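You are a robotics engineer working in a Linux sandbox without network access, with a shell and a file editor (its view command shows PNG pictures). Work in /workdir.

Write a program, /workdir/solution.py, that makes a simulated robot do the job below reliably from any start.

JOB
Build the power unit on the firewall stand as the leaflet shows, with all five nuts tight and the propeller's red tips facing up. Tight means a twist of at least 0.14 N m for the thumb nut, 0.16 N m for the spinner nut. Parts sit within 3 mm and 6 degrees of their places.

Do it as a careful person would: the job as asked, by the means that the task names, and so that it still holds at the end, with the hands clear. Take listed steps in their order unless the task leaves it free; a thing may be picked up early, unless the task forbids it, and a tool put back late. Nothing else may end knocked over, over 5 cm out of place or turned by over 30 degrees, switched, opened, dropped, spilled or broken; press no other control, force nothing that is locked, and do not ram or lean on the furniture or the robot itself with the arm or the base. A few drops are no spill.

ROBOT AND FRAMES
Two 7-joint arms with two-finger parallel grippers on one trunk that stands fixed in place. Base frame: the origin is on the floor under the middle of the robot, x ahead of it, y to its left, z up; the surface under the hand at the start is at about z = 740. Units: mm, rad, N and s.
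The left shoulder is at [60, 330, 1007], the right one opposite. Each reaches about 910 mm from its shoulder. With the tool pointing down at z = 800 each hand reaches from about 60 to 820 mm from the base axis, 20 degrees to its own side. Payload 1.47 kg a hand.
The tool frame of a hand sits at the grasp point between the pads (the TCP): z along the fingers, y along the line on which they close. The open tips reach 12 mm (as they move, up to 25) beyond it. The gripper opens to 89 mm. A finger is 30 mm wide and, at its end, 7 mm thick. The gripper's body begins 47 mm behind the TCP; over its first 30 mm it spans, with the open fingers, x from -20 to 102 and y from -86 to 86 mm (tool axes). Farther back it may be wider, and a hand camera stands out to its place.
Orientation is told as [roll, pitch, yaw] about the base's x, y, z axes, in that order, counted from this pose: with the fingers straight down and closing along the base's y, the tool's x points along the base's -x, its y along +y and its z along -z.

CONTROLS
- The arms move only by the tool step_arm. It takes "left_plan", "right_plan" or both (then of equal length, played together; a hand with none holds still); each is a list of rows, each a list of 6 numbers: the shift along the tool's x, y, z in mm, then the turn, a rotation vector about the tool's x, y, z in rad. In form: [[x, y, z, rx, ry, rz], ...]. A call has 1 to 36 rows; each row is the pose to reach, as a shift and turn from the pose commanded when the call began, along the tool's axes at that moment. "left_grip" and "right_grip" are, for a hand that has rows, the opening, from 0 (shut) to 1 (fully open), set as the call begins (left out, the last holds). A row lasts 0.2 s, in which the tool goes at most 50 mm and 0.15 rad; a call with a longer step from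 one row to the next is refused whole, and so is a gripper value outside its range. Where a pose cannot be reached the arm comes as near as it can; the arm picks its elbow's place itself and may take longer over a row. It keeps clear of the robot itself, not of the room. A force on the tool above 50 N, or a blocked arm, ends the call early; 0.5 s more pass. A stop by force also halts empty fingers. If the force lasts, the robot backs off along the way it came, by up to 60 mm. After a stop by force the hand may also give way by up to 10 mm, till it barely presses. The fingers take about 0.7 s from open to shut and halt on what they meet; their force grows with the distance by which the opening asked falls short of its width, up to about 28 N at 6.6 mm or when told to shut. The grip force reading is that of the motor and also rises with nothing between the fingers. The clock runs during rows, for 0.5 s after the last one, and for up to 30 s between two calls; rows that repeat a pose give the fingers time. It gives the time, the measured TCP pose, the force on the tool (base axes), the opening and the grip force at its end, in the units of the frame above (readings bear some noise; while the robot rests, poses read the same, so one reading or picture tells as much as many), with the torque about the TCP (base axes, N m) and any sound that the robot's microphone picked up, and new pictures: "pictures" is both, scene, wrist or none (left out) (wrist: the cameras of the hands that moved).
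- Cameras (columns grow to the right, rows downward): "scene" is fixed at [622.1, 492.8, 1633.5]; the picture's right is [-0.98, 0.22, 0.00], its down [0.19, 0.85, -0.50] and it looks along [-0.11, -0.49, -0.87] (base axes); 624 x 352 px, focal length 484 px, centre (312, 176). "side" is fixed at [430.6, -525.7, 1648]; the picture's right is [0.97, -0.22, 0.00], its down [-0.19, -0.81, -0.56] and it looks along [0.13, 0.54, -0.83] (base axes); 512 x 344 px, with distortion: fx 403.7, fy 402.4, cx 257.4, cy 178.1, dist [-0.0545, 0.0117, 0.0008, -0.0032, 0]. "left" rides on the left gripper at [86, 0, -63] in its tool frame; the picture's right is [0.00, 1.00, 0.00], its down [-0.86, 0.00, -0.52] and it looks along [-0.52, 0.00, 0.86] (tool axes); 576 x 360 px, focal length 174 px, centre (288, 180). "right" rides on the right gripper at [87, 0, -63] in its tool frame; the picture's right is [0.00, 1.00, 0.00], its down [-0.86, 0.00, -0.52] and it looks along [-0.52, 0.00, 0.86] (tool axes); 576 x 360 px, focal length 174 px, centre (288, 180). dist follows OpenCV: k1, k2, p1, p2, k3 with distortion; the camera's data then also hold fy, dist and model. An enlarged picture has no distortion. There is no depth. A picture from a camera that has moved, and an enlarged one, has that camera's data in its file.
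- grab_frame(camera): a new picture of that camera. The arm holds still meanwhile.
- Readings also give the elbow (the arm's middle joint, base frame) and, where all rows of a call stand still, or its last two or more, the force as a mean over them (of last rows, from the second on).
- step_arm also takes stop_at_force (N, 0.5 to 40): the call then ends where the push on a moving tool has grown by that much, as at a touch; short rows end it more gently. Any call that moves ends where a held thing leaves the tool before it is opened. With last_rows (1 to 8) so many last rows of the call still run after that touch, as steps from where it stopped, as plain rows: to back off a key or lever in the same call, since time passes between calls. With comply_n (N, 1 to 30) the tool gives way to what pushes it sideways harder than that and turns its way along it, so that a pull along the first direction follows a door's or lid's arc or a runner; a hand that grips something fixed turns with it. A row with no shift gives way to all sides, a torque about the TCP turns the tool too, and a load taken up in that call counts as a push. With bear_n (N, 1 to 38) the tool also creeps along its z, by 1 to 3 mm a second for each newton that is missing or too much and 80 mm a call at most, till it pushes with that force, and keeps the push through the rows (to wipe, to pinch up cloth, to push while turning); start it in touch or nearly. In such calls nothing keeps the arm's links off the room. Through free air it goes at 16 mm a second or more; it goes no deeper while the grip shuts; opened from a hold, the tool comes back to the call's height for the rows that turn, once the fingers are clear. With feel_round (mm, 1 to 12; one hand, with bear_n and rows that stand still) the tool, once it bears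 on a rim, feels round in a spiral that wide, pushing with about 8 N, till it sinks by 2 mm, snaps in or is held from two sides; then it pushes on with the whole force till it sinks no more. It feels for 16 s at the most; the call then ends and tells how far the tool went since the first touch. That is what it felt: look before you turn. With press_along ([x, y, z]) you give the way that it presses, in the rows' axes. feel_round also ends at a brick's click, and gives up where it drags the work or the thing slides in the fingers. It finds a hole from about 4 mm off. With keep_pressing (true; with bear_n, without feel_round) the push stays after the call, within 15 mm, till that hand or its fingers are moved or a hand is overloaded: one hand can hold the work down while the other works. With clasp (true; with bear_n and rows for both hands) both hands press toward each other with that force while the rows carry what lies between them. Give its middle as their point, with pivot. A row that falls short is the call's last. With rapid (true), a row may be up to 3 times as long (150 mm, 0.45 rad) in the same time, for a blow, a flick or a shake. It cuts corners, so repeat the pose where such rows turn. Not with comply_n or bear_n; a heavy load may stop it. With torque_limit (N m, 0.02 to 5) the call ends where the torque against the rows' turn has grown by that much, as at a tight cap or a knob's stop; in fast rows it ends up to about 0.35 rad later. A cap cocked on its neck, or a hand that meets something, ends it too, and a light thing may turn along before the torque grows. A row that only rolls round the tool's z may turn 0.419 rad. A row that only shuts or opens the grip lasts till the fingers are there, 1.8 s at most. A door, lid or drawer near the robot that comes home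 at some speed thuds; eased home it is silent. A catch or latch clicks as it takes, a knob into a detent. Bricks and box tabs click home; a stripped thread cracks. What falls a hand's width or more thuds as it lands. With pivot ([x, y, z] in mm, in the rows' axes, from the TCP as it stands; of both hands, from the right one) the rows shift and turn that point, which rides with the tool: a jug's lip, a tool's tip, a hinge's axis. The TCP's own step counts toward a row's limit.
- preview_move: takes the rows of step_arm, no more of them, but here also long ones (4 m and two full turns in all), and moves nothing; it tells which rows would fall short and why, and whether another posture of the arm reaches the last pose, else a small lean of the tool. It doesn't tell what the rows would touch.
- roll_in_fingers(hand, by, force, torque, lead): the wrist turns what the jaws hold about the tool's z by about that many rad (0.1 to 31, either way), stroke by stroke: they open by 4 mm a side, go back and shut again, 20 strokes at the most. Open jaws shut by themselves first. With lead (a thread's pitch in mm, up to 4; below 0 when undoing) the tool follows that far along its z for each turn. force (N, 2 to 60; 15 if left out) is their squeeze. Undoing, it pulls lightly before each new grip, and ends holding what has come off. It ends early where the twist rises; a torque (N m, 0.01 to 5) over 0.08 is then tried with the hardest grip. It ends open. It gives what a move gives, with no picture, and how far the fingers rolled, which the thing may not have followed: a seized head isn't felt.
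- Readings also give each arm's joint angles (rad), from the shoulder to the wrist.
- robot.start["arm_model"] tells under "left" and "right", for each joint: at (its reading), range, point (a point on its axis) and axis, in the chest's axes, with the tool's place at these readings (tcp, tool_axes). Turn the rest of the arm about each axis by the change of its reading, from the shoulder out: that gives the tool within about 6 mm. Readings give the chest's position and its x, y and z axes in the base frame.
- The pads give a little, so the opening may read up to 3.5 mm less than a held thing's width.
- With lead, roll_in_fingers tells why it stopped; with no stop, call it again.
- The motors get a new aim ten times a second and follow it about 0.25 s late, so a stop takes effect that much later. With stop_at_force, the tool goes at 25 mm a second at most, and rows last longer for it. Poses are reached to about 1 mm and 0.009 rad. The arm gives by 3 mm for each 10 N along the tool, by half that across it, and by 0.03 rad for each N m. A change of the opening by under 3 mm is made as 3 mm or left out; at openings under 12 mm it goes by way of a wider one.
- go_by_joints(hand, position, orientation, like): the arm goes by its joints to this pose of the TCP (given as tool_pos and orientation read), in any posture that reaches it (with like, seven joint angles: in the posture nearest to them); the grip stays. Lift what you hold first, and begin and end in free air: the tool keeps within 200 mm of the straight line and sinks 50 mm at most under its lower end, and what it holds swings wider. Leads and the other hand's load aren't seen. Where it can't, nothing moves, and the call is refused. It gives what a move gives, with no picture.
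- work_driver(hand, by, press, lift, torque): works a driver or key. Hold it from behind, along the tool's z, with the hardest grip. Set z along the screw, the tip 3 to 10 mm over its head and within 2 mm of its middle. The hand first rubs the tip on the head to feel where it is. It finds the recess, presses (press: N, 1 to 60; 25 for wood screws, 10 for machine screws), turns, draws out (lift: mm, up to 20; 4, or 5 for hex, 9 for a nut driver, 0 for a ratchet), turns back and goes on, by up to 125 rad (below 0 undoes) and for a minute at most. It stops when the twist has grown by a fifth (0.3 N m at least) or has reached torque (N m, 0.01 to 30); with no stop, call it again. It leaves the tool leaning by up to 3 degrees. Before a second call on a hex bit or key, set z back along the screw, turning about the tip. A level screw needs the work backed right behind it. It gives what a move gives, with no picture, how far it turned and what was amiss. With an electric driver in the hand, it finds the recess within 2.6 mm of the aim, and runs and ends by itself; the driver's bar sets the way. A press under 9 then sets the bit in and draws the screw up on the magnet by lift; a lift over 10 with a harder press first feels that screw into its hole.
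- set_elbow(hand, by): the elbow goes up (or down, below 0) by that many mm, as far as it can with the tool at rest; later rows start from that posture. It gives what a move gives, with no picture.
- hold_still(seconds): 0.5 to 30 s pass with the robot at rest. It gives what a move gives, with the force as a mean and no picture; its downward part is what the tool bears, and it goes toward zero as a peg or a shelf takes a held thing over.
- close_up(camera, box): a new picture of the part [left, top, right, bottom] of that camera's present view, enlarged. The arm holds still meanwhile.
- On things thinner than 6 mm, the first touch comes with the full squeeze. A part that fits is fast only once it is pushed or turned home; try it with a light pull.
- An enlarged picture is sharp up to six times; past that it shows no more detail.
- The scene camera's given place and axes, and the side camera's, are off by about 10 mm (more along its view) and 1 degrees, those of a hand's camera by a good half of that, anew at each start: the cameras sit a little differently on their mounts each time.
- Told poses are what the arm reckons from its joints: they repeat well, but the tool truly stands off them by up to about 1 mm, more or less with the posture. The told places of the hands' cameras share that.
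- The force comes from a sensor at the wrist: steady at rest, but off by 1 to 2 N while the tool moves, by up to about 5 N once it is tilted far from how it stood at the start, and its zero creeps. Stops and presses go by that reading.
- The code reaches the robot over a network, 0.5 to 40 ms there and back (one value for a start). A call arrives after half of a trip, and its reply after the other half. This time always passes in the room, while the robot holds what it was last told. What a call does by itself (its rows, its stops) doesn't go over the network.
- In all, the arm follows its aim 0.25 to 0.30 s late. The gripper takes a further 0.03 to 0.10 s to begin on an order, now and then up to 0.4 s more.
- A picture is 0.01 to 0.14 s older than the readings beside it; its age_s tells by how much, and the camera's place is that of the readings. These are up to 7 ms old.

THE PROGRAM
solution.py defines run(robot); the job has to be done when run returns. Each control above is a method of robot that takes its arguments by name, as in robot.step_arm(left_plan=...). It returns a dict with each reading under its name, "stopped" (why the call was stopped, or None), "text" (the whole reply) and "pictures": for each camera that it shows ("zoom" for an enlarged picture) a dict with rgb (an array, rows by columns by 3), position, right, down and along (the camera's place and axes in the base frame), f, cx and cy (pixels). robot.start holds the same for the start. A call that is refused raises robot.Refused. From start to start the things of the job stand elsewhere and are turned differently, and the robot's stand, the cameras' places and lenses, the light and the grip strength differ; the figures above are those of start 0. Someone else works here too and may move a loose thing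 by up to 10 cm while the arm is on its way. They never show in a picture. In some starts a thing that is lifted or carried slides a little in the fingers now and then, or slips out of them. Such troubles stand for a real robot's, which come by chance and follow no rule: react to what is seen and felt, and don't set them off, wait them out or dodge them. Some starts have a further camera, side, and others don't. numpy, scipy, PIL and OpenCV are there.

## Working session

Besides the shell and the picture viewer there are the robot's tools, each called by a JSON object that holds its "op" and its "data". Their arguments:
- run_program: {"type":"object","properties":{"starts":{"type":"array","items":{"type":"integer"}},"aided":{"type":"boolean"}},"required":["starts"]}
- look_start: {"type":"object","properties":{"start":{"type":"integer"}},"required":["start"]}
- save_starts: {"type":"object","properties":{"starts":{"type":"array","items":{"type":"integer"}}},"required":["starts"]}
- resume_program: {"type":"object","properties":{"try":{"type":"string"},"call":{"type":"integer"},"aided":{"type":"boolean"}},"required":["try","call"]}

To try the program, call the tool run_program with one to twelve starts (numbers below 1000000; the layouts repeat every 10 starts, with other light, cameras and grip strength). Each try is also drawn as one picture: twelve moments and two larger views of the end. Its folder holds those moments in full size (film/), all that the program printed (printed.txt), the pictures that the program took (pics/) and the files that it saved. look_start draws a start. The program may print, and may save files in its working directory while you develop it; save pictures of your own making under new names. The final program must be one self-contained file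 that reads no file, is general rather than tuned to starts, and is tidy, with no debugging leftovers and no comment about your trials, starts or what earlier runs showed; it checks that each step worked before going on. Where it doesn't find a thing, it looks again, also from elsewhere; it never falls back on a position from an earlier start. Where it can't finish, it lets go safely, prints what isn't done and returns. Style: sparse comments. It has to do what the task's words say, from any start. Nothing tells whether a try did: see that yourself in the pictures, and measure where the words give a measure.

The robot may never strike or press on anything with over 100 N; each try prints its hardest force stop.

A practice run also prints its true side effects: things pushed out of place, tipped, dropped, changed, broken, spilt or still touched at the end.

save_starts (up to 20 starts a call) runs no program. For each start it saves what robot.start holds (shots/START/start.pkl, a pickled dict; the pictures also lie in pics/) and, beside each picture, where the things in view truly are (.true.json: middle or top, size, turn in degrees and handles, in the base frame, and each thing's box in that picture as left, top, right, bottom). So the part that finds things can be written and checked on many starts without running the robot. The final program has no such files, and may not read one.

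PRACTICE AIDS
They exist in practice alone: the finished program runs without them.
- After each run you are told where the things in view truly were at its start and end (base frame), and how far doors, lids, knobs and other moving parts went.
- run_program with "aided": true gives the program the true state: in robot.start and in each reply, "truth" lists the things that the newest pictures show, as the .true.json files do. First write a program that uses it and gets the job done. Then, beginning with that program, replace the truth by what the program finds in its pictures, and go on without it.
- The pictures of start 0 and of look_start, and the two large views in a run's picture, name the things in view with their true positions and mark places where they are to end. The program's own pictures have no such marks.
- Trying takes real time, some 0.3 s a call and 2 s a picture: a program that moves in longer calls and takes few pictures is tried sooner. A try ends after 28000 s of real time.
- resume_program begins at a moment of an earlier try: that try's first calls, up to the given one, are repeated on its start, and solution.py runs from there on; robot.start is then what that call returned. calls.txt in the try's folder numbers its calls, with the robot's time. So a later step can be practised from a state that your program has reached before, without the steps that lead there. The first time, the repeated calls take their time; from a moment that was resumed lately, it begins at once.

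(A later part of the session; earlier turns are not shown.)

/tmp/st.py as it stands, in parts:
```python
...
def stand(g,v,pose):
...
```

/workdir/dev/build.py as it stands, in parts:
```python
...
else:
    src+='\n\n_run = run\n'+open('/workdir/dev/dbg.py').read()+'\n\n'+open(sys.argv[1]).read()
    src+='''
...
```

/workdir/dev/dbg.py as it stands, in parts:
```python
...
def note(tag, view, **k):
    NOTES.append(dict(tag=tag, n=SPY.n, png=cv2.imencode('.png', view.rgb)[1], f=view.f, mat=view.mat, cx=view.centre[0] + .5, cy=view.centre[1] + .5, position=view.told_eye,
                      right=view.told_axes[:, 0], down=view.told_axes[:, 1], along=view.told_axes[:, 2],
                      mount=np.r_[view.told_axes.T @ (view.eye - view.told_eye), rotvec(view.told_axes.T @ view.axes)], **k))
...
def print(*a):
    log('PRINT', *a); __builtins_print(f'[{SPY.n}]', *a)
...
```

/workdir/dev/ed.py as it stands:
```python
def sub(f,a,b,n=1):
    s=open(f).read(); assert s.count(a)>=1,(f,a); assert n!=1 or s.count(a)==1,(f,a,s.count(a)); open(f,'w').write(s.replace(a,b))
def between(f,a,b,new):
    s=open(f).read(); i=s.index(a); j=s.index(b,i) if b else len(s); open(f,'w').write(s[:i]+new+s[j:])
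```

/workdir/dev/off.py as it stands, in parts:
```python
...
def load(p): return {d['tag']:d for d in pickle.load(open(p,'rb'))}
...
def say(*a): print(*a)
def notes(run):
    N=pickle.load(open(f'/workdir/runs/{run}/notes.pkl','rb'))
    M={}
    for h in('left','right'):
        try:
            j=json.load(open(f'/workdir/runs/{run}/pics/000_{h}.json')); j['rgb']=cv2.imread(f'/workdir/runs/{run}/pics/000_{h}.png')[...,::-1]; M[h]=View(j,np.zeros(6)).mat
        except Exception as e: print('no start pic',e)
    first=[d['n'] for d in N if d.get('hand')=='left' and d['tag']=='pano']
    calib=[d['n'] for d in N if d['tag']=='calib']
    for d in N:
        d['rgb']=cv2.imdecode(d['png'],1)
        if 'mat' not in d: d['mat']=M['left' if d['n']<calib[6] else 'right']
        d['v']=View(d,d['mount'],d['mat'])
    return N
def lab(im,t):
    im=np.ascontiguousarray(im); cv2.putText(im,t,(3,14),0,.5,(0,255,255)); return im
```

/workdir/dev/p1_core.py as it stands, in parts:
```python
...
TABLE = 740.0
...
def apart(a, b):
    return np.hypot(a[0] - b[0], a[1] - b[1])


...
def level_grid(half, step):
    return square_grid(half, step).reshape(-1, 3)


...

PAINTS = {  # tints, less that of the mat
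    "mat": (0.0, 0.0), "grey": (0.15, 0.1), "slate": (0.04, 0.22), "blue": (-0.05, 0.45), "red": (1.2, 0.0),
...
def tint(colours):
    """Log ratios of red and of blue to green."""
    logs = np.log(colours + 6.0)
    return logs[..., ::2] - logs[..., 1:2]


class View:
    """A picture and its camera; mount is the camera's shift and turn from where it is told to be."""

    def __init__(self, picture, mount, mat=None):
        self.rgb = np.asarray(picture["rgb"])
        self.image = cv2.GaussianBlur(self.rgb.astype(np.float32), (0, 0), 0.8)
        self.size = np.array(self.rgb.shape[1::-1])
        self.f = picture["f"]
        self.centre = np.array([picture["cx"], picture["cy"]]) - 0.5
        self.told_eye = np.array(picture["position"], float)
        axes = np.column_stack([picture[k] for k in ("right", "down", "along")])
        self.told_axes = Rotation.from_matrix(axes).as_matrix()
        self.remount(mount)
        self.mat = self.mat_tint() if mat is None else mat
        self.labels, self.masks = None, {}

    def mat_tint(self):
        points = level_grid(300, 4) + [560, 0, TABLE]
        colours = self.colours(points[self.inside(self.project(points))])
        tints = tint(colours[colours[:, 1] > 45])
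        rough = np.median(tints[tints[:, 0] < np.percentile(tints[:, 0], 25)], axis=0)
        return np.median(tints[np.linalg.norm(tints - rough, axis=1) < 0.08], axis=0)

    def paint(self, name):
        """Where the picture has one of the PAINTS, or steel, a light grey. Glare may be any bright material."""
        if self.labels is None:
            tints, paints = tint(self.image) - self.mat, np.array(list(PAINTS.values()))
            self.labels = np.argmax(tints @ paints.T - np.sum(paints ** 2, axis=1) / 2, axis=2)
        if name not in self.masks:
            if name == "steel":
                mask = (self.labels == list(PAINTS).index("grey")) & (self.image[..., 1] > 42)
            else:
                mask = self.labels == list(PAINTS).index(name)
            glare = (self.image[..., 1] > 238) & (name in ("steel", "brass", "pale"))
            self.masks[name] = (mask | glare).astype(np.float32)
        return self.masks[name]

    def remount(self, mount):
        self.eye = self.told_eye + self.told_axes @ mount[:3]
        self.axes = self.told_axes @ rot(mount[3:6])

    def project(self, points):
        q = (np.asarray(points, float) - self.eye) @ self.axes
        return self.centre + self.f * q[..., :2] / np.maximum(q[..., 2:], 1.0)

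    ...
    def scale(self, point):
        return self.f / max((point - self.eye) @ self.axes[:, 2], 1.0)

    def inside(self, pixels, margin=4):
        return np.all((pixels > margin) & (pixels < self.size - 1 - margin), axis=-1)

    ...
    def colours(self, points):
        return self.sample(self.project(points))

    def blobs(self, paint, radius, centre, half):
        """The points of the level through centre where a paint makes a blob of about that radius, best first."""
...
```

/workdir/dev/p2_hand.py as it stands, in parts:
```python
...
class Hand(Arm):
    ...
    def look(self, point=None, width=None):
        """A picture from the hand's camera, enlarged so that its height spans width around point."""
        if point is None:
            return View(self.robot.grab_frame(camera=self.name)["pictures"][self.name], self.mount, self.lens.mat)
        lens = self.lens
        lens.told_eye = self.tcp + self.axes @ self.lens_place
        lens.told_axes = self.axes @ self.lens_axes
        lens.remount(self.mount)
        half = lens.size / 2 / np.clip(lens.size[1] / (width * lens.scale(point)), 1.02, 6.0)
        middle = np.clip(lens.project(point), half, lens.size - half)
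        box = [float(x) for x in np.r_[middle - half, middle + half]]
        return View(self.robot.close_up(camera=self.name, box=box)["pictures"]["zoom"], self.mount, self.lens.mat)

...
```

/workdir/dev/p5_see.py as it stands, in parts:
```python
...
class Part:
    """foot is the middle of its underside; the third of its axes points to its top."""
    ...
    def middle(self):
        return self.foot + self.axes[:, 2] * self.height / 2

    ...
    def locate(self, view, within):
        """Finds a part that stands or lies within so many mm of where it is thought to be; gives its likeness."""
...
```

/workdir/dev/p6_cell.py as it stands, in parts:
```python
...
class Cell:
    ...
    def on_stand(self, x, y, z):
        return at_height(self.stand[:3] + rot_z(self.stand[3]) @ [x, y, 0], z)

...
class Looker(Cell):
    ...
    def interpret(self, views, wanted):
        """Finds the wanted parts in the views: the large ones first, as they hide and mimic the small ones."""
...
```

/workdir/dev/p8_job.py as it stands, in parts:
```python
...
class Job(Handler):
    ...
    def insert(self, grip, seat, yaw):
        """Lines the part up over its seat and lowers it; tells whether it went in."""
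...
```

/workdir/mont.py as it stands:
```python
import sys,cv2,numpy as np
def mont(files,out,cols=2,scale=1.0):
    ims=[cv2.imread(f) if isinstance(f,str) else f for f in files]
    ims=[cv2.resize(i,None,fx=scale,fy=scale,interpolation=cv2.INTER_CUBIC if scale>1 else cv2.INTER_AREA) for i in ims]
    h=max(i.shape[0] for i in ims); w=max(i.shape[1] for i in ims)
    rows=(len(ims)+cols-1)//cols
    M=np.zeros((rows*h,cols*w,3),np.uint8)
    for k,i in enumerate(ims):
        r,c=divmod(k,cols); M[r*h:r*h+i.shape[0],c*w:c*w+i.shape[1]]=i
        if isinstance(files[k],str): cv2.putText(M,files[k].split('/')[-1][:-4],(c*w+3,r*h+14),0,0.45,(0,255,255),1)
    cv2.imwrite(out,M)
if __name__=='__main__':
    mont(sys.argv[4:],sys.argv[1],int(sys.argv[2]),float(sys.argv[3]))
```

View /tmp/m.png

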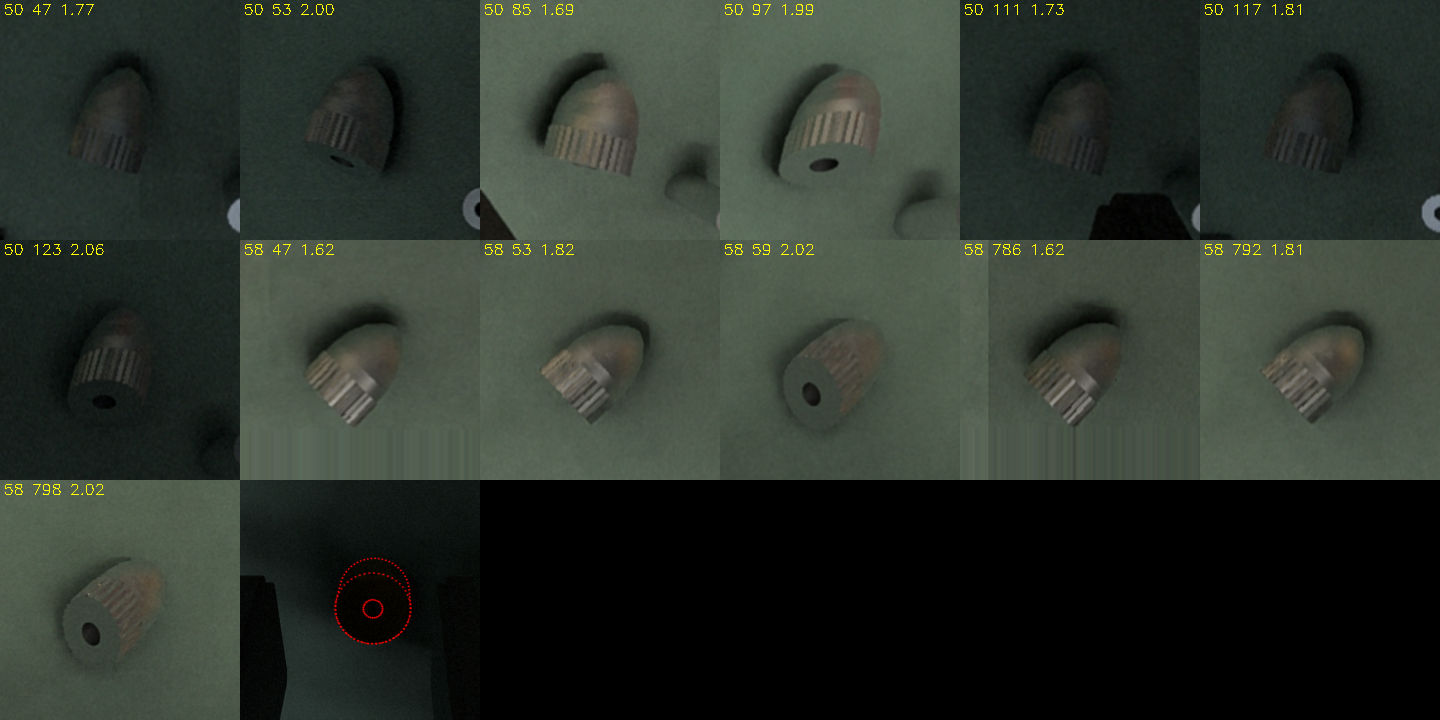

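```bash
cd /workdir/dev; cat > t_br.py <<'EOF'
from off import *
ims=[]
for run in sorted(glob.glob('/workdir/runs/01[12]_*')):
    run=os.path.basename(run); N=notes(run); out=[]
    for h in('left','right'):
        P=[d for d in N if d['tag']=='pano' and d['hand']==h][:3]
        g=[]
        for d in P:
            v=d['v']; m=v.paint('mat')>0; g.append(np.median(v.image[...,1][m]))
        out.append(f"{h} {np.round(g)} {P[0]['mat']}")
    L=[d for d in N if d['tag']=='locate']
    b=np.array([np.percentile(d['v'].image[...,1],90) for d in L]); s=np.array([d['share'] for d in L])
    o=np.argsort(b)[:3]
    print(run,*out,[(L[i]['kind'][:4],int(b[i]),round(float(s[i]),2)) for i in o])
    for i in o[:1]:
        d=L[i]; im=np.clip(d['v'].image[...,::-1]*110/b[i],0,255).astype(np.uint8)
        ims.append(lab(cv2.resize(im[:,108:468],(240,240)),f"{run[-2:]} {d['n']} {b[i]:.0f} {s[i]:.2f}"))
mont(ims,'/tmp/m.png',7)
EOF
python3 t_br.py
```

```text
011_start40 left [77. 81. 86.] [-0.14 -0.15] right [ 86. 100.  96.] [-0.13 -0.14] [('nut', 84, 0.84), ('stan', 85, 0.93), ('stan', 89, 0.94)]
011_start41 left [82. 90. 93.] [-0.1 -0.2] right [72. 77. 82.] [-0.11 -0.18] [('stan', 74, 0.92), ('stan', 78, 0.06), ('stan', 79, 0.88)]
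011_start42 left [ 98. 106. 103.] [-0.1  -0.21] right [102. 102. 113.] [-0.12 -0.18] [('nut', 95, 0.94), ('stan', 99, 0.9), ('stan', 104, 0.57)]
011_start43 left [80. 84. 89.] [-0.2  -0.11] right [78. 83. 88.] [-0.14 -0.15] [('stan', 80, 0.85), ('cont', 81, 0.93), ('nut', 82, 0.75)]
011_start44 left [79. 88. 86.] [-0.14 -0.11] right [71. 78. 80.] [-0.14 -0.15] [('stan', 69, 0.52), ('cont', 80, 0.76), ('nut', 82, 0.82)]
011_start45 left [89. 97. 98.] [-0.22 -0.11] right [78. 86. 93.] [-0.13 -0.17] [('stan', 93, 0.62), ('nut', 97, 0.92), ('stan', 97, 0.94)]
011_start46 left [80. 84. 85.] [-0.1  -0.23] right [74. 78. 79.] [-0.12 -0.19] [('stan', 61, 0.67), ('nut', 73, 0.74), ('spin', 76, 0.43)]
011_start47 left [ 93.  98. 107.] [-0.18 -0.16] right [80. 84. 85.] [-0.16 -0.17] [('stan', 67, 0.89), ('stan', 67, 0.92), ('nut', 84, 0.89)]
011_start48 left [83. 89. 93.] [-0.13 -0.18] right [ 89. 101. 107.] [-0.19 -0.14] [('stan', 93, 0.93), ('stan', 97, 0.93), ('moto', 109, 0.68)]
011_start49 left [78. 92. 91.] [-0.11 -0.16] right [ 95. 102. 104.] [-0.09 -0.18] [('stan', 89, 0.92), ('stan', 104, 0.94), ('stan', 106, 0.94)]
012_start50 left [78. 86. 86.] [-0.14 -0.16] right [38. 46. 42.] [-0.25 -0.1 ] [('nut', 46, 0.3), ('nut', 46, 0.72), ('moto', 49, 0.58)]
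012_start51 left [ 98. 101. 104.] [-0.23 -0.11] right [ 99. 104. 104.] [-0.13 -0.2 ] [('nut', 81, 0.74), ('driv', 85, 0.49), ('driv', 94, 0.35)]
012_start52 left [111. 124. 114.] [-0.17 -0.1 ] right [100. 108. 113.] [-0.22 -0.08] [('nut', 101, 0.77), ('nut', 102, 0.89), ('nut', 105, 0.82)]
012_start53 left [79. 81. 87.] [-0.16 -0.11] right [81. 90. 93.] [-0.1  -0.12] [('nut', 75, 0.78), ('nut', 76, 0.88), ('spin', 84, 0.64)]
012_start54 left [82. 92. 88.] [-0.12 -0.21] right [80. 89. 81.] [-0.12 -0.22] [('driv', 69, 0.42), ('stan', 81, 0.5), ('driv', 83, 0.49)]
012_start55 left [82. 91. 94.] [-0.12 -0.17] right [85. 89. 93.] [-0.15 -0.16] [('driv', 82, 0.66), ('nut', 90, 0.9), ('wash', 91, 0.94)]
012_start56 left [ 97. 107. 110.] [-0.21 -0.07] right [75. 86. 84.] [-0.2  -0.06] [('stan', 75, 0.82), ('nut', 75, 0.74), ('stan', 95, 0.54)]
012_start57 left [116. 128. 122.] [-0.14 -0.16] right [101. 112. 112.] [-0.12 -0.17] [('stan', 84, 0.95), ('driv', 104, 0.49), ('nut', 110, 0.93)]
012_start58 left [ 88.  96. 102.] [-0.15 -0.18] right [81. 85. 88.] [-0.14 -0.17] [('stan', 71, 0.93), ('nut', 87, 0.89), ('spin', 90, 0.21)]
012_start59 left [81. 98. 86.] [-0.14 -0.16] right [ 87.  98. 102.] [-0.13 -0.17] [('stan', 93, 0.94), ('stan', 93, 0.94), ('stan', 94, 0.93)]
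```

View /tmp/m.png

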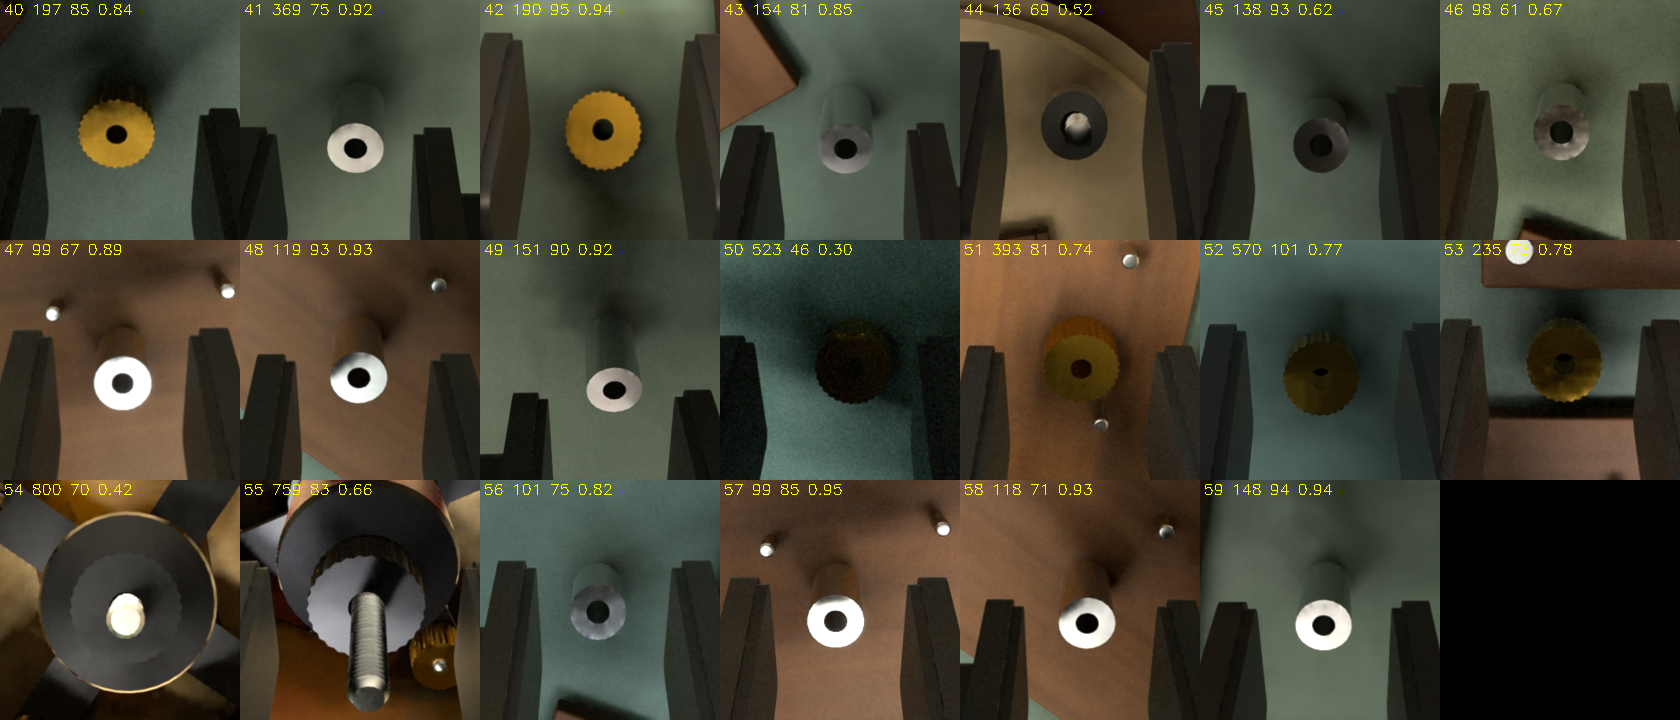

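{"op": "save_starts", "data": {"starts": [1000,1001,1002,1003,1004,1005,1006,1007,1008,1009,1010,1011,1012,1013,1014,1015,1016,1017,1018,1019]}}

```text
shots/1000: start.pkl, pics/000_scene.true.json, pics/000_right.true.json, pics/000_left.true.json, pics/000_side.true.json
shots/1001: start.pkl, pics/000_scene.true.json, pics/000_right.true.json, pics/000_left.true.json, pics/000_side.true.json
shots/1002: start.pkl, pics/000_scene.true.json, pics/000_right.true.json, pics/000_left.true.json, pics/000_side.true.json
shots/1003: start.pkl, pics/000_scene.true.json, pics/000_right.true.json, pics/000_left.true.json, pics/000_side.true.json
shots/1004: start.pkl, pics/000_scene.true.json, pics/000_right.true.json, pics/000_left.true.json, pics/000_side.true.json
shots/1005: start.pkl, pics/000_scene.true.json, pics/000_right.true.json, pics/000_left.true.json, pics/000_side.true.json
shots/1006: start.pkl, pics/000_scene.true.json, pics/000_right.true.json, pics/000_left.true.json, pics/000_side.true.json
shots/1007: start.pkl, pics/000_scene.true.json, pics/000_right.true.json, pics/000_left.true.json, pics/000_side.true.json
shots/1008: start.pkl, pics/000_scene.true.json, pics/000_right.true.json, pics/000_left.true.json, pics/000_side.true.json
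shots/1009: start.pkl, pics/000_scene.true.json, pics/000_right.true.json, pics/000_left.true.json, pics/000_side.true.json
shots/1010: start.pkl, pics/000_scene.true.json, pics/000_right.true.json, pics/000_left.true.json, pics/000_side.true.json
shots/1011: start.pkl, pics/000_scene.true.json, pics/000_right.true.json, pics/000_left.true.json, pics/000_side.true.json
shots/1012: start.pkl, pics/000_scene.true.json, pics/000_right.true.json, pics/000_left.true.json, pics/000_side.true.json
shots/1013: start.pkl, pics/000_scene.true.json, pics/000_right.true.json, pics/000_left.true.json, pics/000_side.true.json
shots/1014: start.pkl, pics/000_scene.true.json, pics/000_right.true.json, pics/000_left.true.json, pics/000_side.true.json
shots/1015: start.pkl, pics/000_scene.true.json, pics/000_right.true.json, pics/000_left.true.json, pics/000_side.true.json
shots/1016: start.pkl, pics/000_scene.true.json, pics/000_right.true.json, pics/000_left.true.json, pics/000_side.true.json
shots/1017: start.pkl, pics/000_scene.true.json, pics/000_right.true.json, pics/000_left.true.json, pics/000_side.true.json
shots/1018: start.pkl, pics/000_scene.true.json, pics/000_right.true.json, pics/000_left.true.json, pics/000_side.true.json
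shots/1019: start.pkl, pics/000_scene.true.json, pics/000_right.true.json, pics/000_left.true.json, pics/000_side.true.json
```

{"op": "save_starts", "data": {"starts": [1020,1021,1022,1023,1024,1025,1026,1027,1028,1029,1030,1031,1032,1033,1034,1035,1036,1037,1038,1039]}}

```text
shots/1020: start.pkl, pics/000_scene.true.json, pics/000_right.true.json, pics/000_left.true.json, pics/000_side.true.json
shots/1021: start.pkl, pics/000_scene.true.json, pics/000_right.true.json, pics/000_left.true.json, pics/000_side.true.json
shots/1022: start.pkl, pics/000_scene.true.json, pics/000_right.true.json, pics/000_left.true.json, pics/000_side.true.json
shots/1023: start.pkl, pics/000_scene.true.json, pics/000_right.true.json, pics/000_left.true.json, pics/000_side.true.json
shots/1024: start.pkl, pics/000_scene.true.json, pics/000_right.true.json, pics/000_left.true.json, pics/000_side.true.json
shots/1025: start.pkl, pics/000_scene.true.json, pics/000_right.true.json, pics/000_left.true.json, pics/000_side.true.json
shots/1026: start.pkl, pics/000_scene.true.json, pics/000_right.true.json, pics/000_left.true.json, pics/000_side.true.json
shots/1027: start.pkl, pics/000_scene.true.json, pics/000_right.true.json, pics/000_left.true.json, pics/000_side.true.json
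shots/1028: start.pkl, pics/000_scene.true.json, pics/000_right.true.json, pics/000_left.true.json, pics/000_side.true.json
shots/1029: start.pkl, pics/000_scene.true.json, pics/000_right.true.json, pics/000_left.true.json, pics/000_side.true.json
shots/1030: start.pkl, pics/000_scene.true.json, pics/000_right.true.json, pics/000_left.true.json, pics/000_side.true.json
shots/1031: start.pkl, pics/000_scene.true.json, pics/000_right.true.json, pics/000_left.true.json, pics/000_side.true.json
shots/1032: start.pkl, pics/000_scene.true.json, pics/000_right.true.json, pics/000_left.true.json, pics/000_side.true.json
shots/1033: start.pkl, pics/000_scene.true.json, pics/000_right.true.json, pics/000_left.true.json, pics/000_side.true.json
shots/1034: start.pkl, pics/000_scene.true.json, pics/000_right.true.json, pics/000_left.true.json, pics/000_side.true.json
shots/1035: start.pkl, pics/000_scene.true.json, pics/000_right.true.json, pics/000_left.true.json, pics/000_side.true.json
shots/1036: start.pkl, pics/000_scene.true.json, pics/000_right.true.json, pics/000_left.true.json, pics/000_side.true.json
shots/1037: start.pkl, pics/000_scene.true.json, pics/000_right.true.json, pics/000_left.true.json, pics/000_side.true.json
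shots/1038: start.pkl, pics/000_scene.true.json, pics/000_right.true.json, pics/000_left.true.json, pics/000_side.true.json
shots/1039: start.pkl, pics/000_scene.true.json, pics/000_right.true.json, pics/000_left.true.json, pics/000_side.true.json
```

```bash
cd /workdir/dev; cat > t_cam.py <<'EOF'
from off import *
import time
R=[];ims=[]
for s in list(range(20))+list(range(1000,1040)):
    st=pickle.load(open(f'/workdir/shots/{s}/start.pkl','rb'))
    for h in('left','right','scene'):
        p=st['pictures'][h]; v=View(p,np.zeros(6)); m=v.paint('mat')>0
        pts=level_grid(300,4)+[560,0,TABLE]; c=v.colours(pts[v.inside(v.project(pts))]); t=tint(c); ok=np.linalg.norm(t-v.mat,axis=1)<0.1
        g=v.rgb[...,1].astype(np.float32); noise=np.median(np.abs(g-cv2.GaussianBlur(g,(0,0),1.5))[m])
        R.append((s,h,np.median(c[ok,1]),np.median(c[:,1]),*v.mat,noise,(v.rgb.min(axis=2)>250).mean(),p['f']))
        if h!='scene': ims.append((np.median(c[ok,1]),lab(cv2.resize(v.rgb[...,::-1],(288,180),interpolation=3),f'{s} {h} {np.median(c[ok,1]):.0f}')))
for hs in(('left','right'),('scene',)):
  A=np.array([r[2:] for r in R if r[1] in hs]); print(hs); print(np.percentile(A,[0,2,5,50,95,98,100],axis=0))
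ims.sort(key=lambda x:x[0]); mont([i for _,i in ims[:10]+ims[-10:]],'/tmp/m.png',5)
EOF
python3 t_cam.py
```

```text
('left', 'right')
[[ 79.19  74.94  -0.23  -0.24   0.53   0.   173.7 ]
 [ 79.96  78.05  -0.21  -0.2    0.57   0.   173.7 ]
 [ 82.99  80.49  -0.2   -0.19   0.61   0.   173.7 ]
 [101.91  99.6   -0.15  -0.14   1.02   0.   173.7 ]
 [125.37 122.57  -0.09  -0.09   1.67   0.   173.7 ]
 [131.17 125.77  -0.07  -0.08   1.68   0.01 173.7 ]
 [145.74 141.47  -0.02  -0.06   1.76   0.02 173.7 ]]
('scene',)
[[ 76.71  74.71  -0.27  -0.21   0.62   0.   378.5 ]
 [ 77.83  75.75  -0.24  -0.21   0.64   0.   381.86]
 [ 79.92  78.77  -0.2   -0.2    0.66   0.   385.99]
 [ 94.53  92.72  -0.15  -0.15   1.08   0.   427.3 ]
 [116.09 114.49  -0.09  -0.09   1.79   0.03 483.6 ]
 [120.28 117.57  -0.09  -0.08   1.86   0.03 483.6 ]
 [123.02 119.85  -0.04  -0.07   1.9    0.05 483.6 ]]
```

View /tmp/m.png

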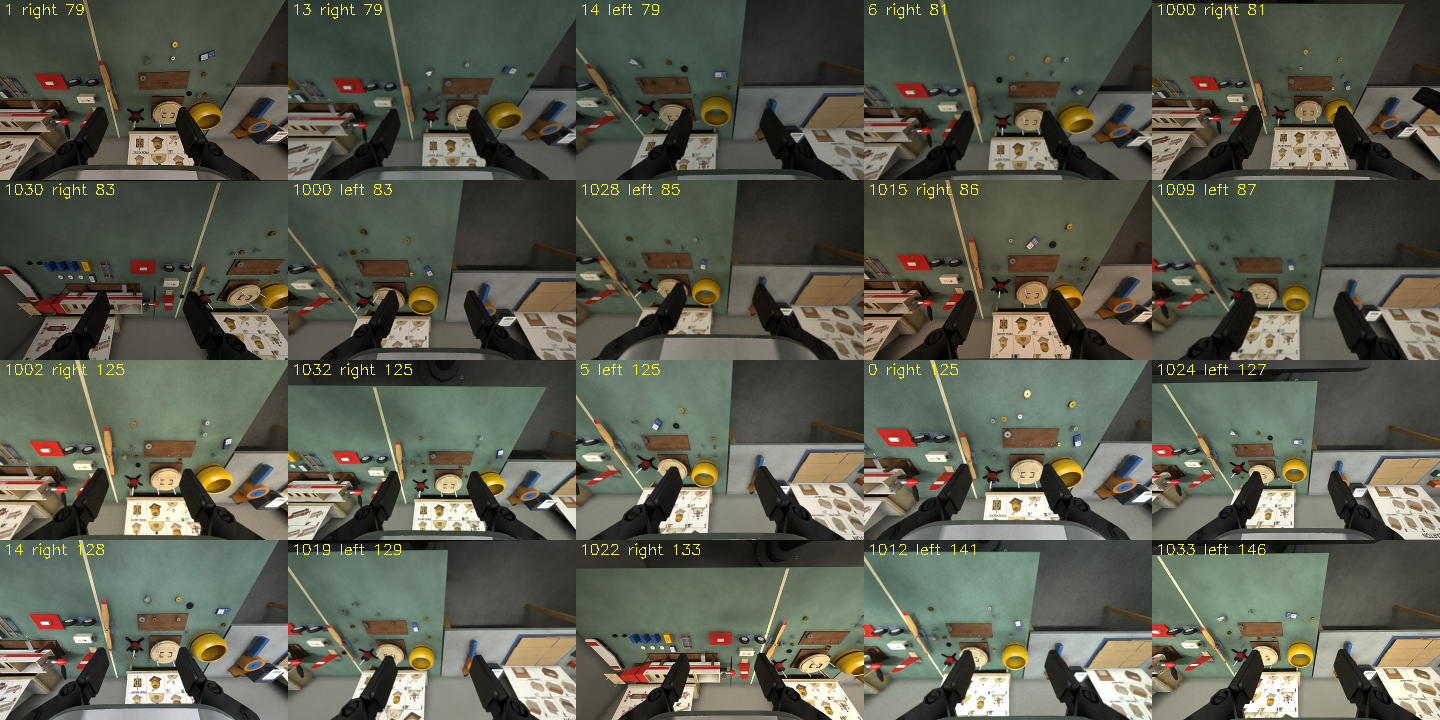

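```bash
cd /workdir/dev; ls /workdir/runs/012_start50/pics | head -8; ls /workdir/runs/012_start50/pics | wc -l; cat > /tmp/t.py <<'EOF'
import sys; sys.path.insert(0,'/workdir/dev')
from off import *
F=sorted(glob.glob('/workdir/runs/012_start50/pics/*.png'))
ims=[lab(cv2.resize(cv2.imread(f),(384,240)),os.path.basename(f)) for f in F[:6]+F[6::max(1,len(F)//10)][:10]]
mont(ims,'/tmp/m.png',4)
EOF
python3 /tmp/t.py
```

```text
000_left.json
000_left.png
000_right.json
000_right.png
000_scene.json
000_scene.png
000_side.json
000_side.png
762
```

View /tmp/m.png

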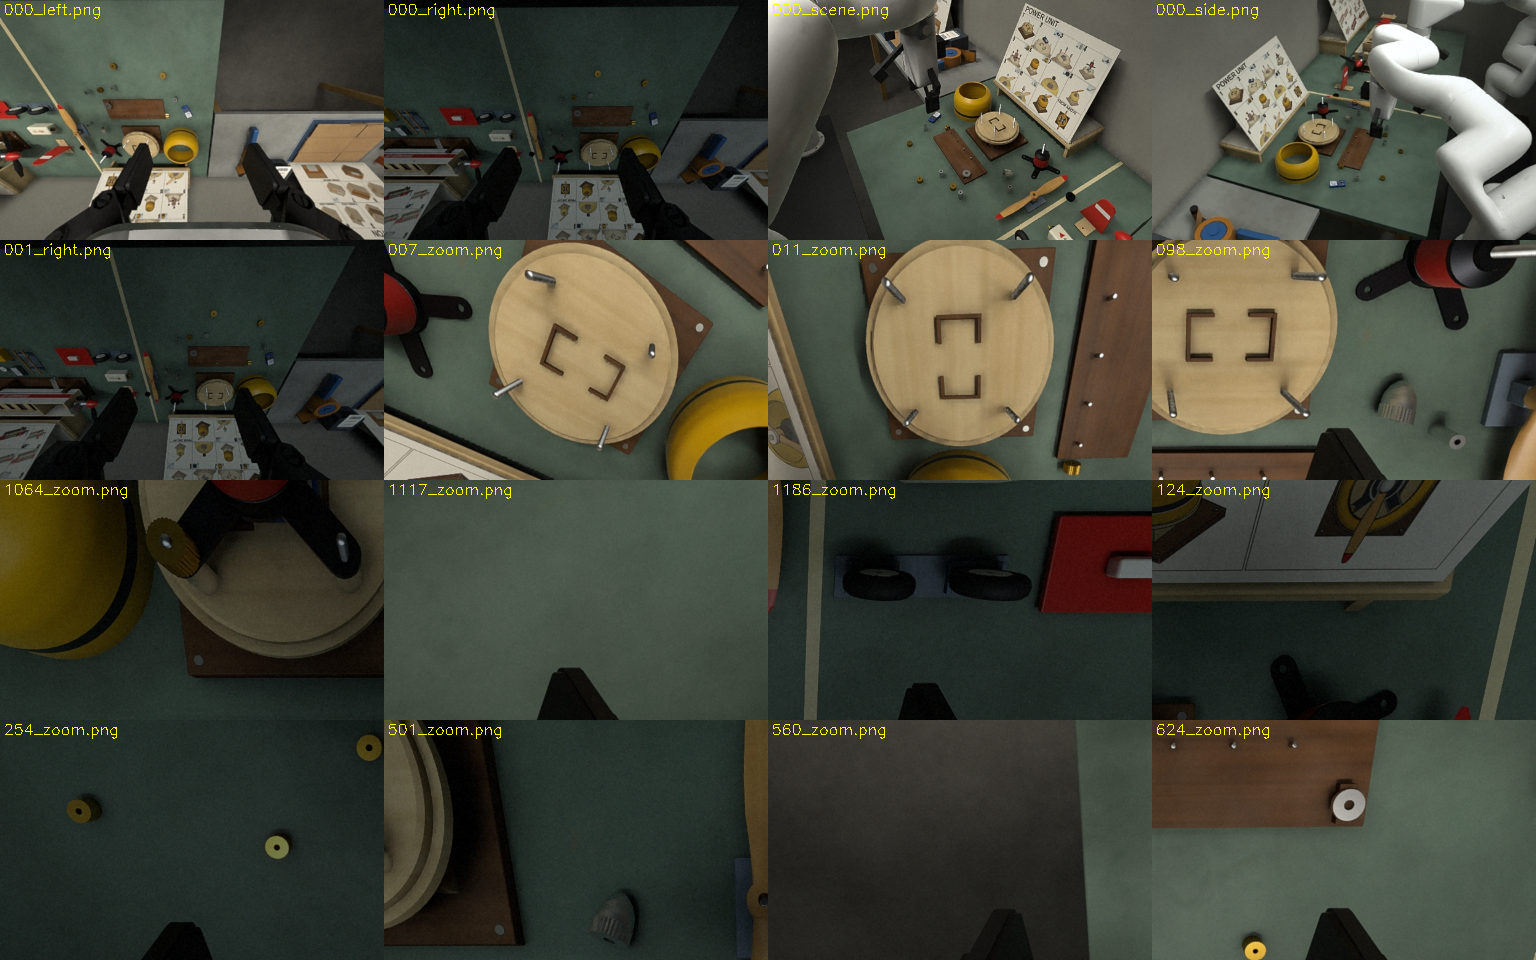

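```bash
cd /workdir/dev; cat > /tmp/e1.py <<'EOF'
import sys; sys.path.insert(0,'/workdir/dev')
from ed import *
f='/workdir/dev/p1_core.py'
sub(f,'PAINTS = {  # tints, less that of the mat','MAT = np.array([85.0, 100.0, 86.0])\nPAINTS = {  # tints, less that of the mat')
sub(f,'''    """A picture and its camera; mount is the camera's shift and turn from where it is told to be."""

    def __init__(self, picture, mount, mat=None):''','''    """A picture, with gains that give the mat its usual colour, and its camera.

    mount is the camera's shift and turn from where it is told to be.
    """

    def __init__(self, picture, mount, gains=None):''')
between(f,'        self.mat = self.mat_tint()','    def paint(','''        self.gains = MAT / self.mat_colour() if gains is None else gains
        self.image *= self.gains
        self.labels, self.masks = None, {}

    def mat_colour(self):
        points = level_grid(300, 4) + [560, 0, TABLE]
        colours = self.colours(points[self.inside(self.project(points))])
        colours = colours[colours[:, 1] > 0.45 * np.median(colours[:, 1])]
        tints = tint(colours)
        rough = np.median(tints[tints[:, 0] < np.percentile(tints[:, 0], 25)], axis=0)
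        return np.median(colours[np.linalg.norm(tints - rough, axis=1) < 0.08], axis=0)

''')
sub(f,'tint(self.image) - self.mat,','tint(self.image) - tint(MAT),')
sub(f,'glare = (self.image[..., 1] > 238) &','glare = (self.image[..., 1] > 238 * self.gains[1]) &')
f='/workdir/dev/p2_hand.py'
sub(f,'self.lens.mat','self.lens.gains',0)
sub('/workdir/dev/dbg.py','mat=view.mat','gains=view.gains')
between('/workdir/dev/off.py','def notes(run):','def lab(','''def notes(run):
    N=pickle.load(open(f'/workdir/runs/{run}/notes.pkl','rb'))
    G={}
    for h in('left','right'):
        j=json.load(open(f'/workdir/runs/{run}/pics/000_{h}.json')); j['rgb']=cv2.imread(f'/workdir/runs/{run}/pics/000_{h}.png')[...,::-1]; G[h]=View(j,np.zeros(6)).gains
    M={d['hand']:d.get('mat') for d in N if 'hand' in d}
    for d in N:
        d['rgb']=cv2.imdecode(d['png'],1)
        if 'gains' not in d: d['gains']=G[min(M,key=lambda h:np.abs(M[h]-d['mat']).max())]
        d['v']=View(d,d['mount'],d['gains'])
    return N
''')
EOF
python3 /tmp/e1.py; grep -n "\.mat\b" p*.py fake.py; cat > t_int.py <<'EOF'
from off import *
import time
def surveys(run):
    out=[]
    for d in notes(run):
        if d['tag']=='pano':
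            if not out or d['n']-out[-1][-1]['n']>12 or len(out[-1])==14 or d['wanted']!=out[-1][-1]['wanted']: out.append([])
            out[-1].append(d)
    return out
def looker(S):
    L=Looker.__new__(Looker); L.stand=S[-1]['stand']; L.built=[Part(k,f,y) for k,f,y in S[-1]['built']]
    for d in S:
        d['v'].remount(d['mount']); d['v'].eye=d['v'].eye+L.stand[:3]-d['stand'][:3]
    return L
def show(L): return ' '.join(f'{p.kind[:4]}{"L" * int(p.lying)}{p.score * 100:.0f}({p.middle[0]:.0f},{p.middle[1]:.0f},{p.foot[2]:.0f})' for p in L.holders + L.parts)
if __name__=='__main__':
  for run in sys.argv[2:]:
    run=os.path.basename(run)
    for S in surveys(run)[:int(sys.argv[1])]:
        S=S[:6]; L=looker(S); t=time.time(); L.interpret([d['v'] for d in S],S[0]['wanted'])
        print(run,S[-1]['n'],len(L.parts),'of',len(S[0]['wanted']),show(L),round(time.time()-t),flush=True)
EOF
export OMP_NUM_THREADS=1; (python3 t_int.py 1 ../runs/011_* > /tmp/a.txt &  python3 t_int.py 1 ../runs/012_* > /tmp/b.txt; wait); cat > t_sum.py <<'EOF'
import sys,re,collections,numpy as np
S=collections.defaultdict(list)
for f in sys.argv[1:]:
    for l in open(f):
        w=l.split()
        if w[2]!=w[4]: print(l[:400])
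        for k,s,p in re.findall(r'([a-zL]+)(\d+)\(([^)]*)\)',l): S[k].append((int(s),w[0][-2:],p))
for k,v in S.items():
    v.sort(); print(k,len(v),v[:4],np.percentile([x[0] for x in v],[10,50,90]))
EOF
python3 t_sum.py /tmp/a.txt /tmp/b.txt; head -3 /tmp/b.txt
```

```text
012_start59 79 14 of 15 boar88(524,-149,740) rest79(627,-430,740) cont88(518,16,740) prop87(626,-430,762) moto75(728,-324,740) nut94(511,-331,740) stan94(439,-165,740) wash94(500,-245,756) stan94(609,-355,740) nut93(474,80,740) nut92(589,91,740) stan91(637,-271,740) nut91(487,-103,748) stan91(386,-254,740) driv86(712,-484,740) spinL82(428,-338,758) 25

boar 20 [(86, '53', '524,-50,740'), (86, '56', '576,1,740'), (87, '51', '518,-86,740'), (88, '48', '526,-49,740')] [86.9 89.  90.1]
rest 20 [(73, '42', '598,-274,740'), (75, '43', '627,-339,740'), (76, '58', '636,-351,740'), (77, '44', '555,-339,740')] [75.9 79.  82. ]
cont 20 [(81, '43', '439,121,740'), (81, '53', '439,121,740'), (86, '40', '532,209,740'), (86, '47', '570,127,740')] [85.5 88.  92. ]
prop 20 [(78, '43', '629,-339,762'), (80, '53', '631,-339,762'), (82, '48', '637,-351,762'), (83, '57', '632,-325,762')] [81.8 86.5 88.1]
moto 20 [(63, '50', '747,-180,740'), (73, '55', '669,-219,740'), (73, '56', '795,-151,740'), (74, '44', '669,-216,740')] [73.  76.  78.1]
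cowl 19 [(50, '47', '704,212,740'), (56, '57', '705,214,740'), (62, '50', '693,184,740'), (63, '58', '694,142,740')] [60.8 71.  78. ]
nut 74 [(89, '41', '533,-69,748'), (89, '44', '764,-227,740'), (89, '54', '764,-226,740'), (90, '51', '534,-68,748')] [91. 93. 95.]
wash 20 [(93, '44', '507,-175,756'), (94, '40', '501,-98,756'), (94, '41', '498,-184,756'), (94, '42', '553,-95,756')] [94. 94. 96.]
stan 80 [(77, '47', '511,259,740'), (82, '55', '622,201,740'), (83, '47', '480,135,740'), (83, '55', '548,128,740')] [87. 92. 95.]
nutL 6 [(83, '47', '511,97,750'), (84, '57', '511,96,750'), (86, '40', '549,128,750'), (87, '42', '637,66,750')] [83.5 86.5 88. ]
driv 20 [(64, '50', '739,-322,740'), (78, '47', '714,101,740'), (79, '58', '722,-379,740'), (81, '48', '724,-380,740')] [78.9 87.  89. ]
spinL 20 [(60, '54', '424,-148,758'), (64, '51', '427,-170,758'), (67, '41', '427,-170,758'), (67, '49', '429,-337,758')] [66.7 71.5 76.5]
012_start50 79 15 of 15 boar89(524,1,740) rest79(630,-275,740) cont87(532,212,740) prop84(629,-275,762) moto63(747,-180,740) cowl62(693,184,740) nut96(442,-109,740) wash94(500,-95,756) stan93(446,-149,740) nut93(361,-30,740) stan93(430,-51,740) nut93(390,132,740) stan91(589,-211,740) stan89(474,169,740) nutL87(549,131,750) spinL75(623,-164,758) driv64(739,-322,740) 19
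012_start51 79 15 of 15 boar87(518,-86,740) rest83(557,-341,740) prop88(557,-341,762) cont87(404,77,740) cowl78(708,147,740) moto78(747,-228,740) nut95(363,-61,740) wash94(498,-183,756) stan94(411,-65,740) nut93(592,139,740) stan92(593,99,740) stan91(537,237,740) nut91(482,94,740) stan91(792,-114,740) nut90(534,-68,748) driv87(587,55,740) spinL64(427,-170,758) 24
012_start52 79 15 of 15 boar90(575,0,740) rest79(598,-275,740) cont90(542,259,740) prop89(598,-275,762) moto75(799,-177,740) cowl68(735,248,740) stan96(493,131,740) wash95(551,-96,756) stan95(560,-177,740) stan94(604,223,740) nut94(716,119,740) stan93(447,122,740) nut93(455,-156,740) nut92(619,-154,740) nutL89(635,66,750) driv89(672,-149,740) spinL73(617,-213,758) 28
```

```bash
cd /workdir/dev; cat > t_up.py <<'EOF'
from t_int import *
ims=[]
for run in sys.argv[1:]:
    for d in notes(run):
        if d['tag']=='upright':
            L=looker([d]); L.interpret([d['v']],['spinner'])
            p=Part('spinner',d['true']); sc=p.locate(d['v'],3)
            print(run,d['n'],d['true'],show(L),'| at truth',round(sc,2),p.foot-d['true'],[np.round(b[:2]-d['true'][:2]) for b in d['v'].blobs('steel',13,L.on_stand(-150,0,TABLE+17),400) if apart(b,d['true'])<30],flush=True)
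            v=d['v']; u=v.project(p.middle); h=int(40*v.scale(p.middle))
            ims.append(cv2.resize(cv2.getRectSubPix(v.rgb[...,::-1].copy(),(2*h,2*h),tuple(map(float,u))),(240,240),interpolation=2))
mont(ims,'/tmp/m.png',6)
EOF
python3 t_up.py 012_start5{1,3,4,5,8,9}
```

```text
012_start51 881 [367. -36. 740.] boar74(518,-87,740) spin48(367,-38,740) | at truth 0.58 [-0.39 -2.17  0.  ] [array([-0.,  1.])]
012_start51 887 [367. -36. 740.] boar80(518,-87,740) | at truth 0.62 [ 0.13 -1.52  0.  ] [array([-2., -1.])]
012_start53 874 [384. -52. 740.] boar79(526,-46,740) spin50(386,-49,740) | at truth 0.6 [1.89 3.26 0.  ] [array([-0.,  0.])]
012_start53 880 [384. -52. 740.] boar88(526,-46,740) | at truth 0.59 [ 1.97  3.64 -0.  ] [array([-0.,  5.])]
012_start54 860 [399. -50. 740.] boar90(531,-78,740) rest75(558,-338,740) | at truth 0.49 [ 1.04 -0.02  0.  ] [array([2., 2.])]
012_start54 866 [399. -50. 740.] boar86(531,-78,740) | at truth 0.53 [ 1.95  0.57 -0.  ] [array([0., 2.])]
012_start55 821 [396. -54. 740.] boar84(535,-56,740) rest74(548,-318,740) spin49(396,-52,740) | at truth 0.59 [0.16 1.82 0.  ] [array([-1.,  4.])]
012_start55 827 [396. -54. 740.] boar87(534,-57,740) | at truth 0.56 [ 0.08  1.34 -0.  ] [array([-3.,  2.])]
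012_start58 973 [369. -36. 740.] boar75(525,-50,740) | at truth 0.49 [-0.07 -0.23 -0.  ] []
012_start58 979 [369. -36. 740.] boar84(525,-51,740) | at truth 0.59 [-0.37 -0.98 -0.  ] [array([-3.,  2.])]
012_start59 753 [397. -19. 740.] boar81(526,-150,740) | at truth 0.54 [0.68 0.67 0.  ] [array([-3.,  2.])]
012_start59 759 [397. -19. 740.] boar81(526,-149,740) | at truth 0.59 [ 0.67  0.34 -0.  ] [array([-1.,  2.])]
```

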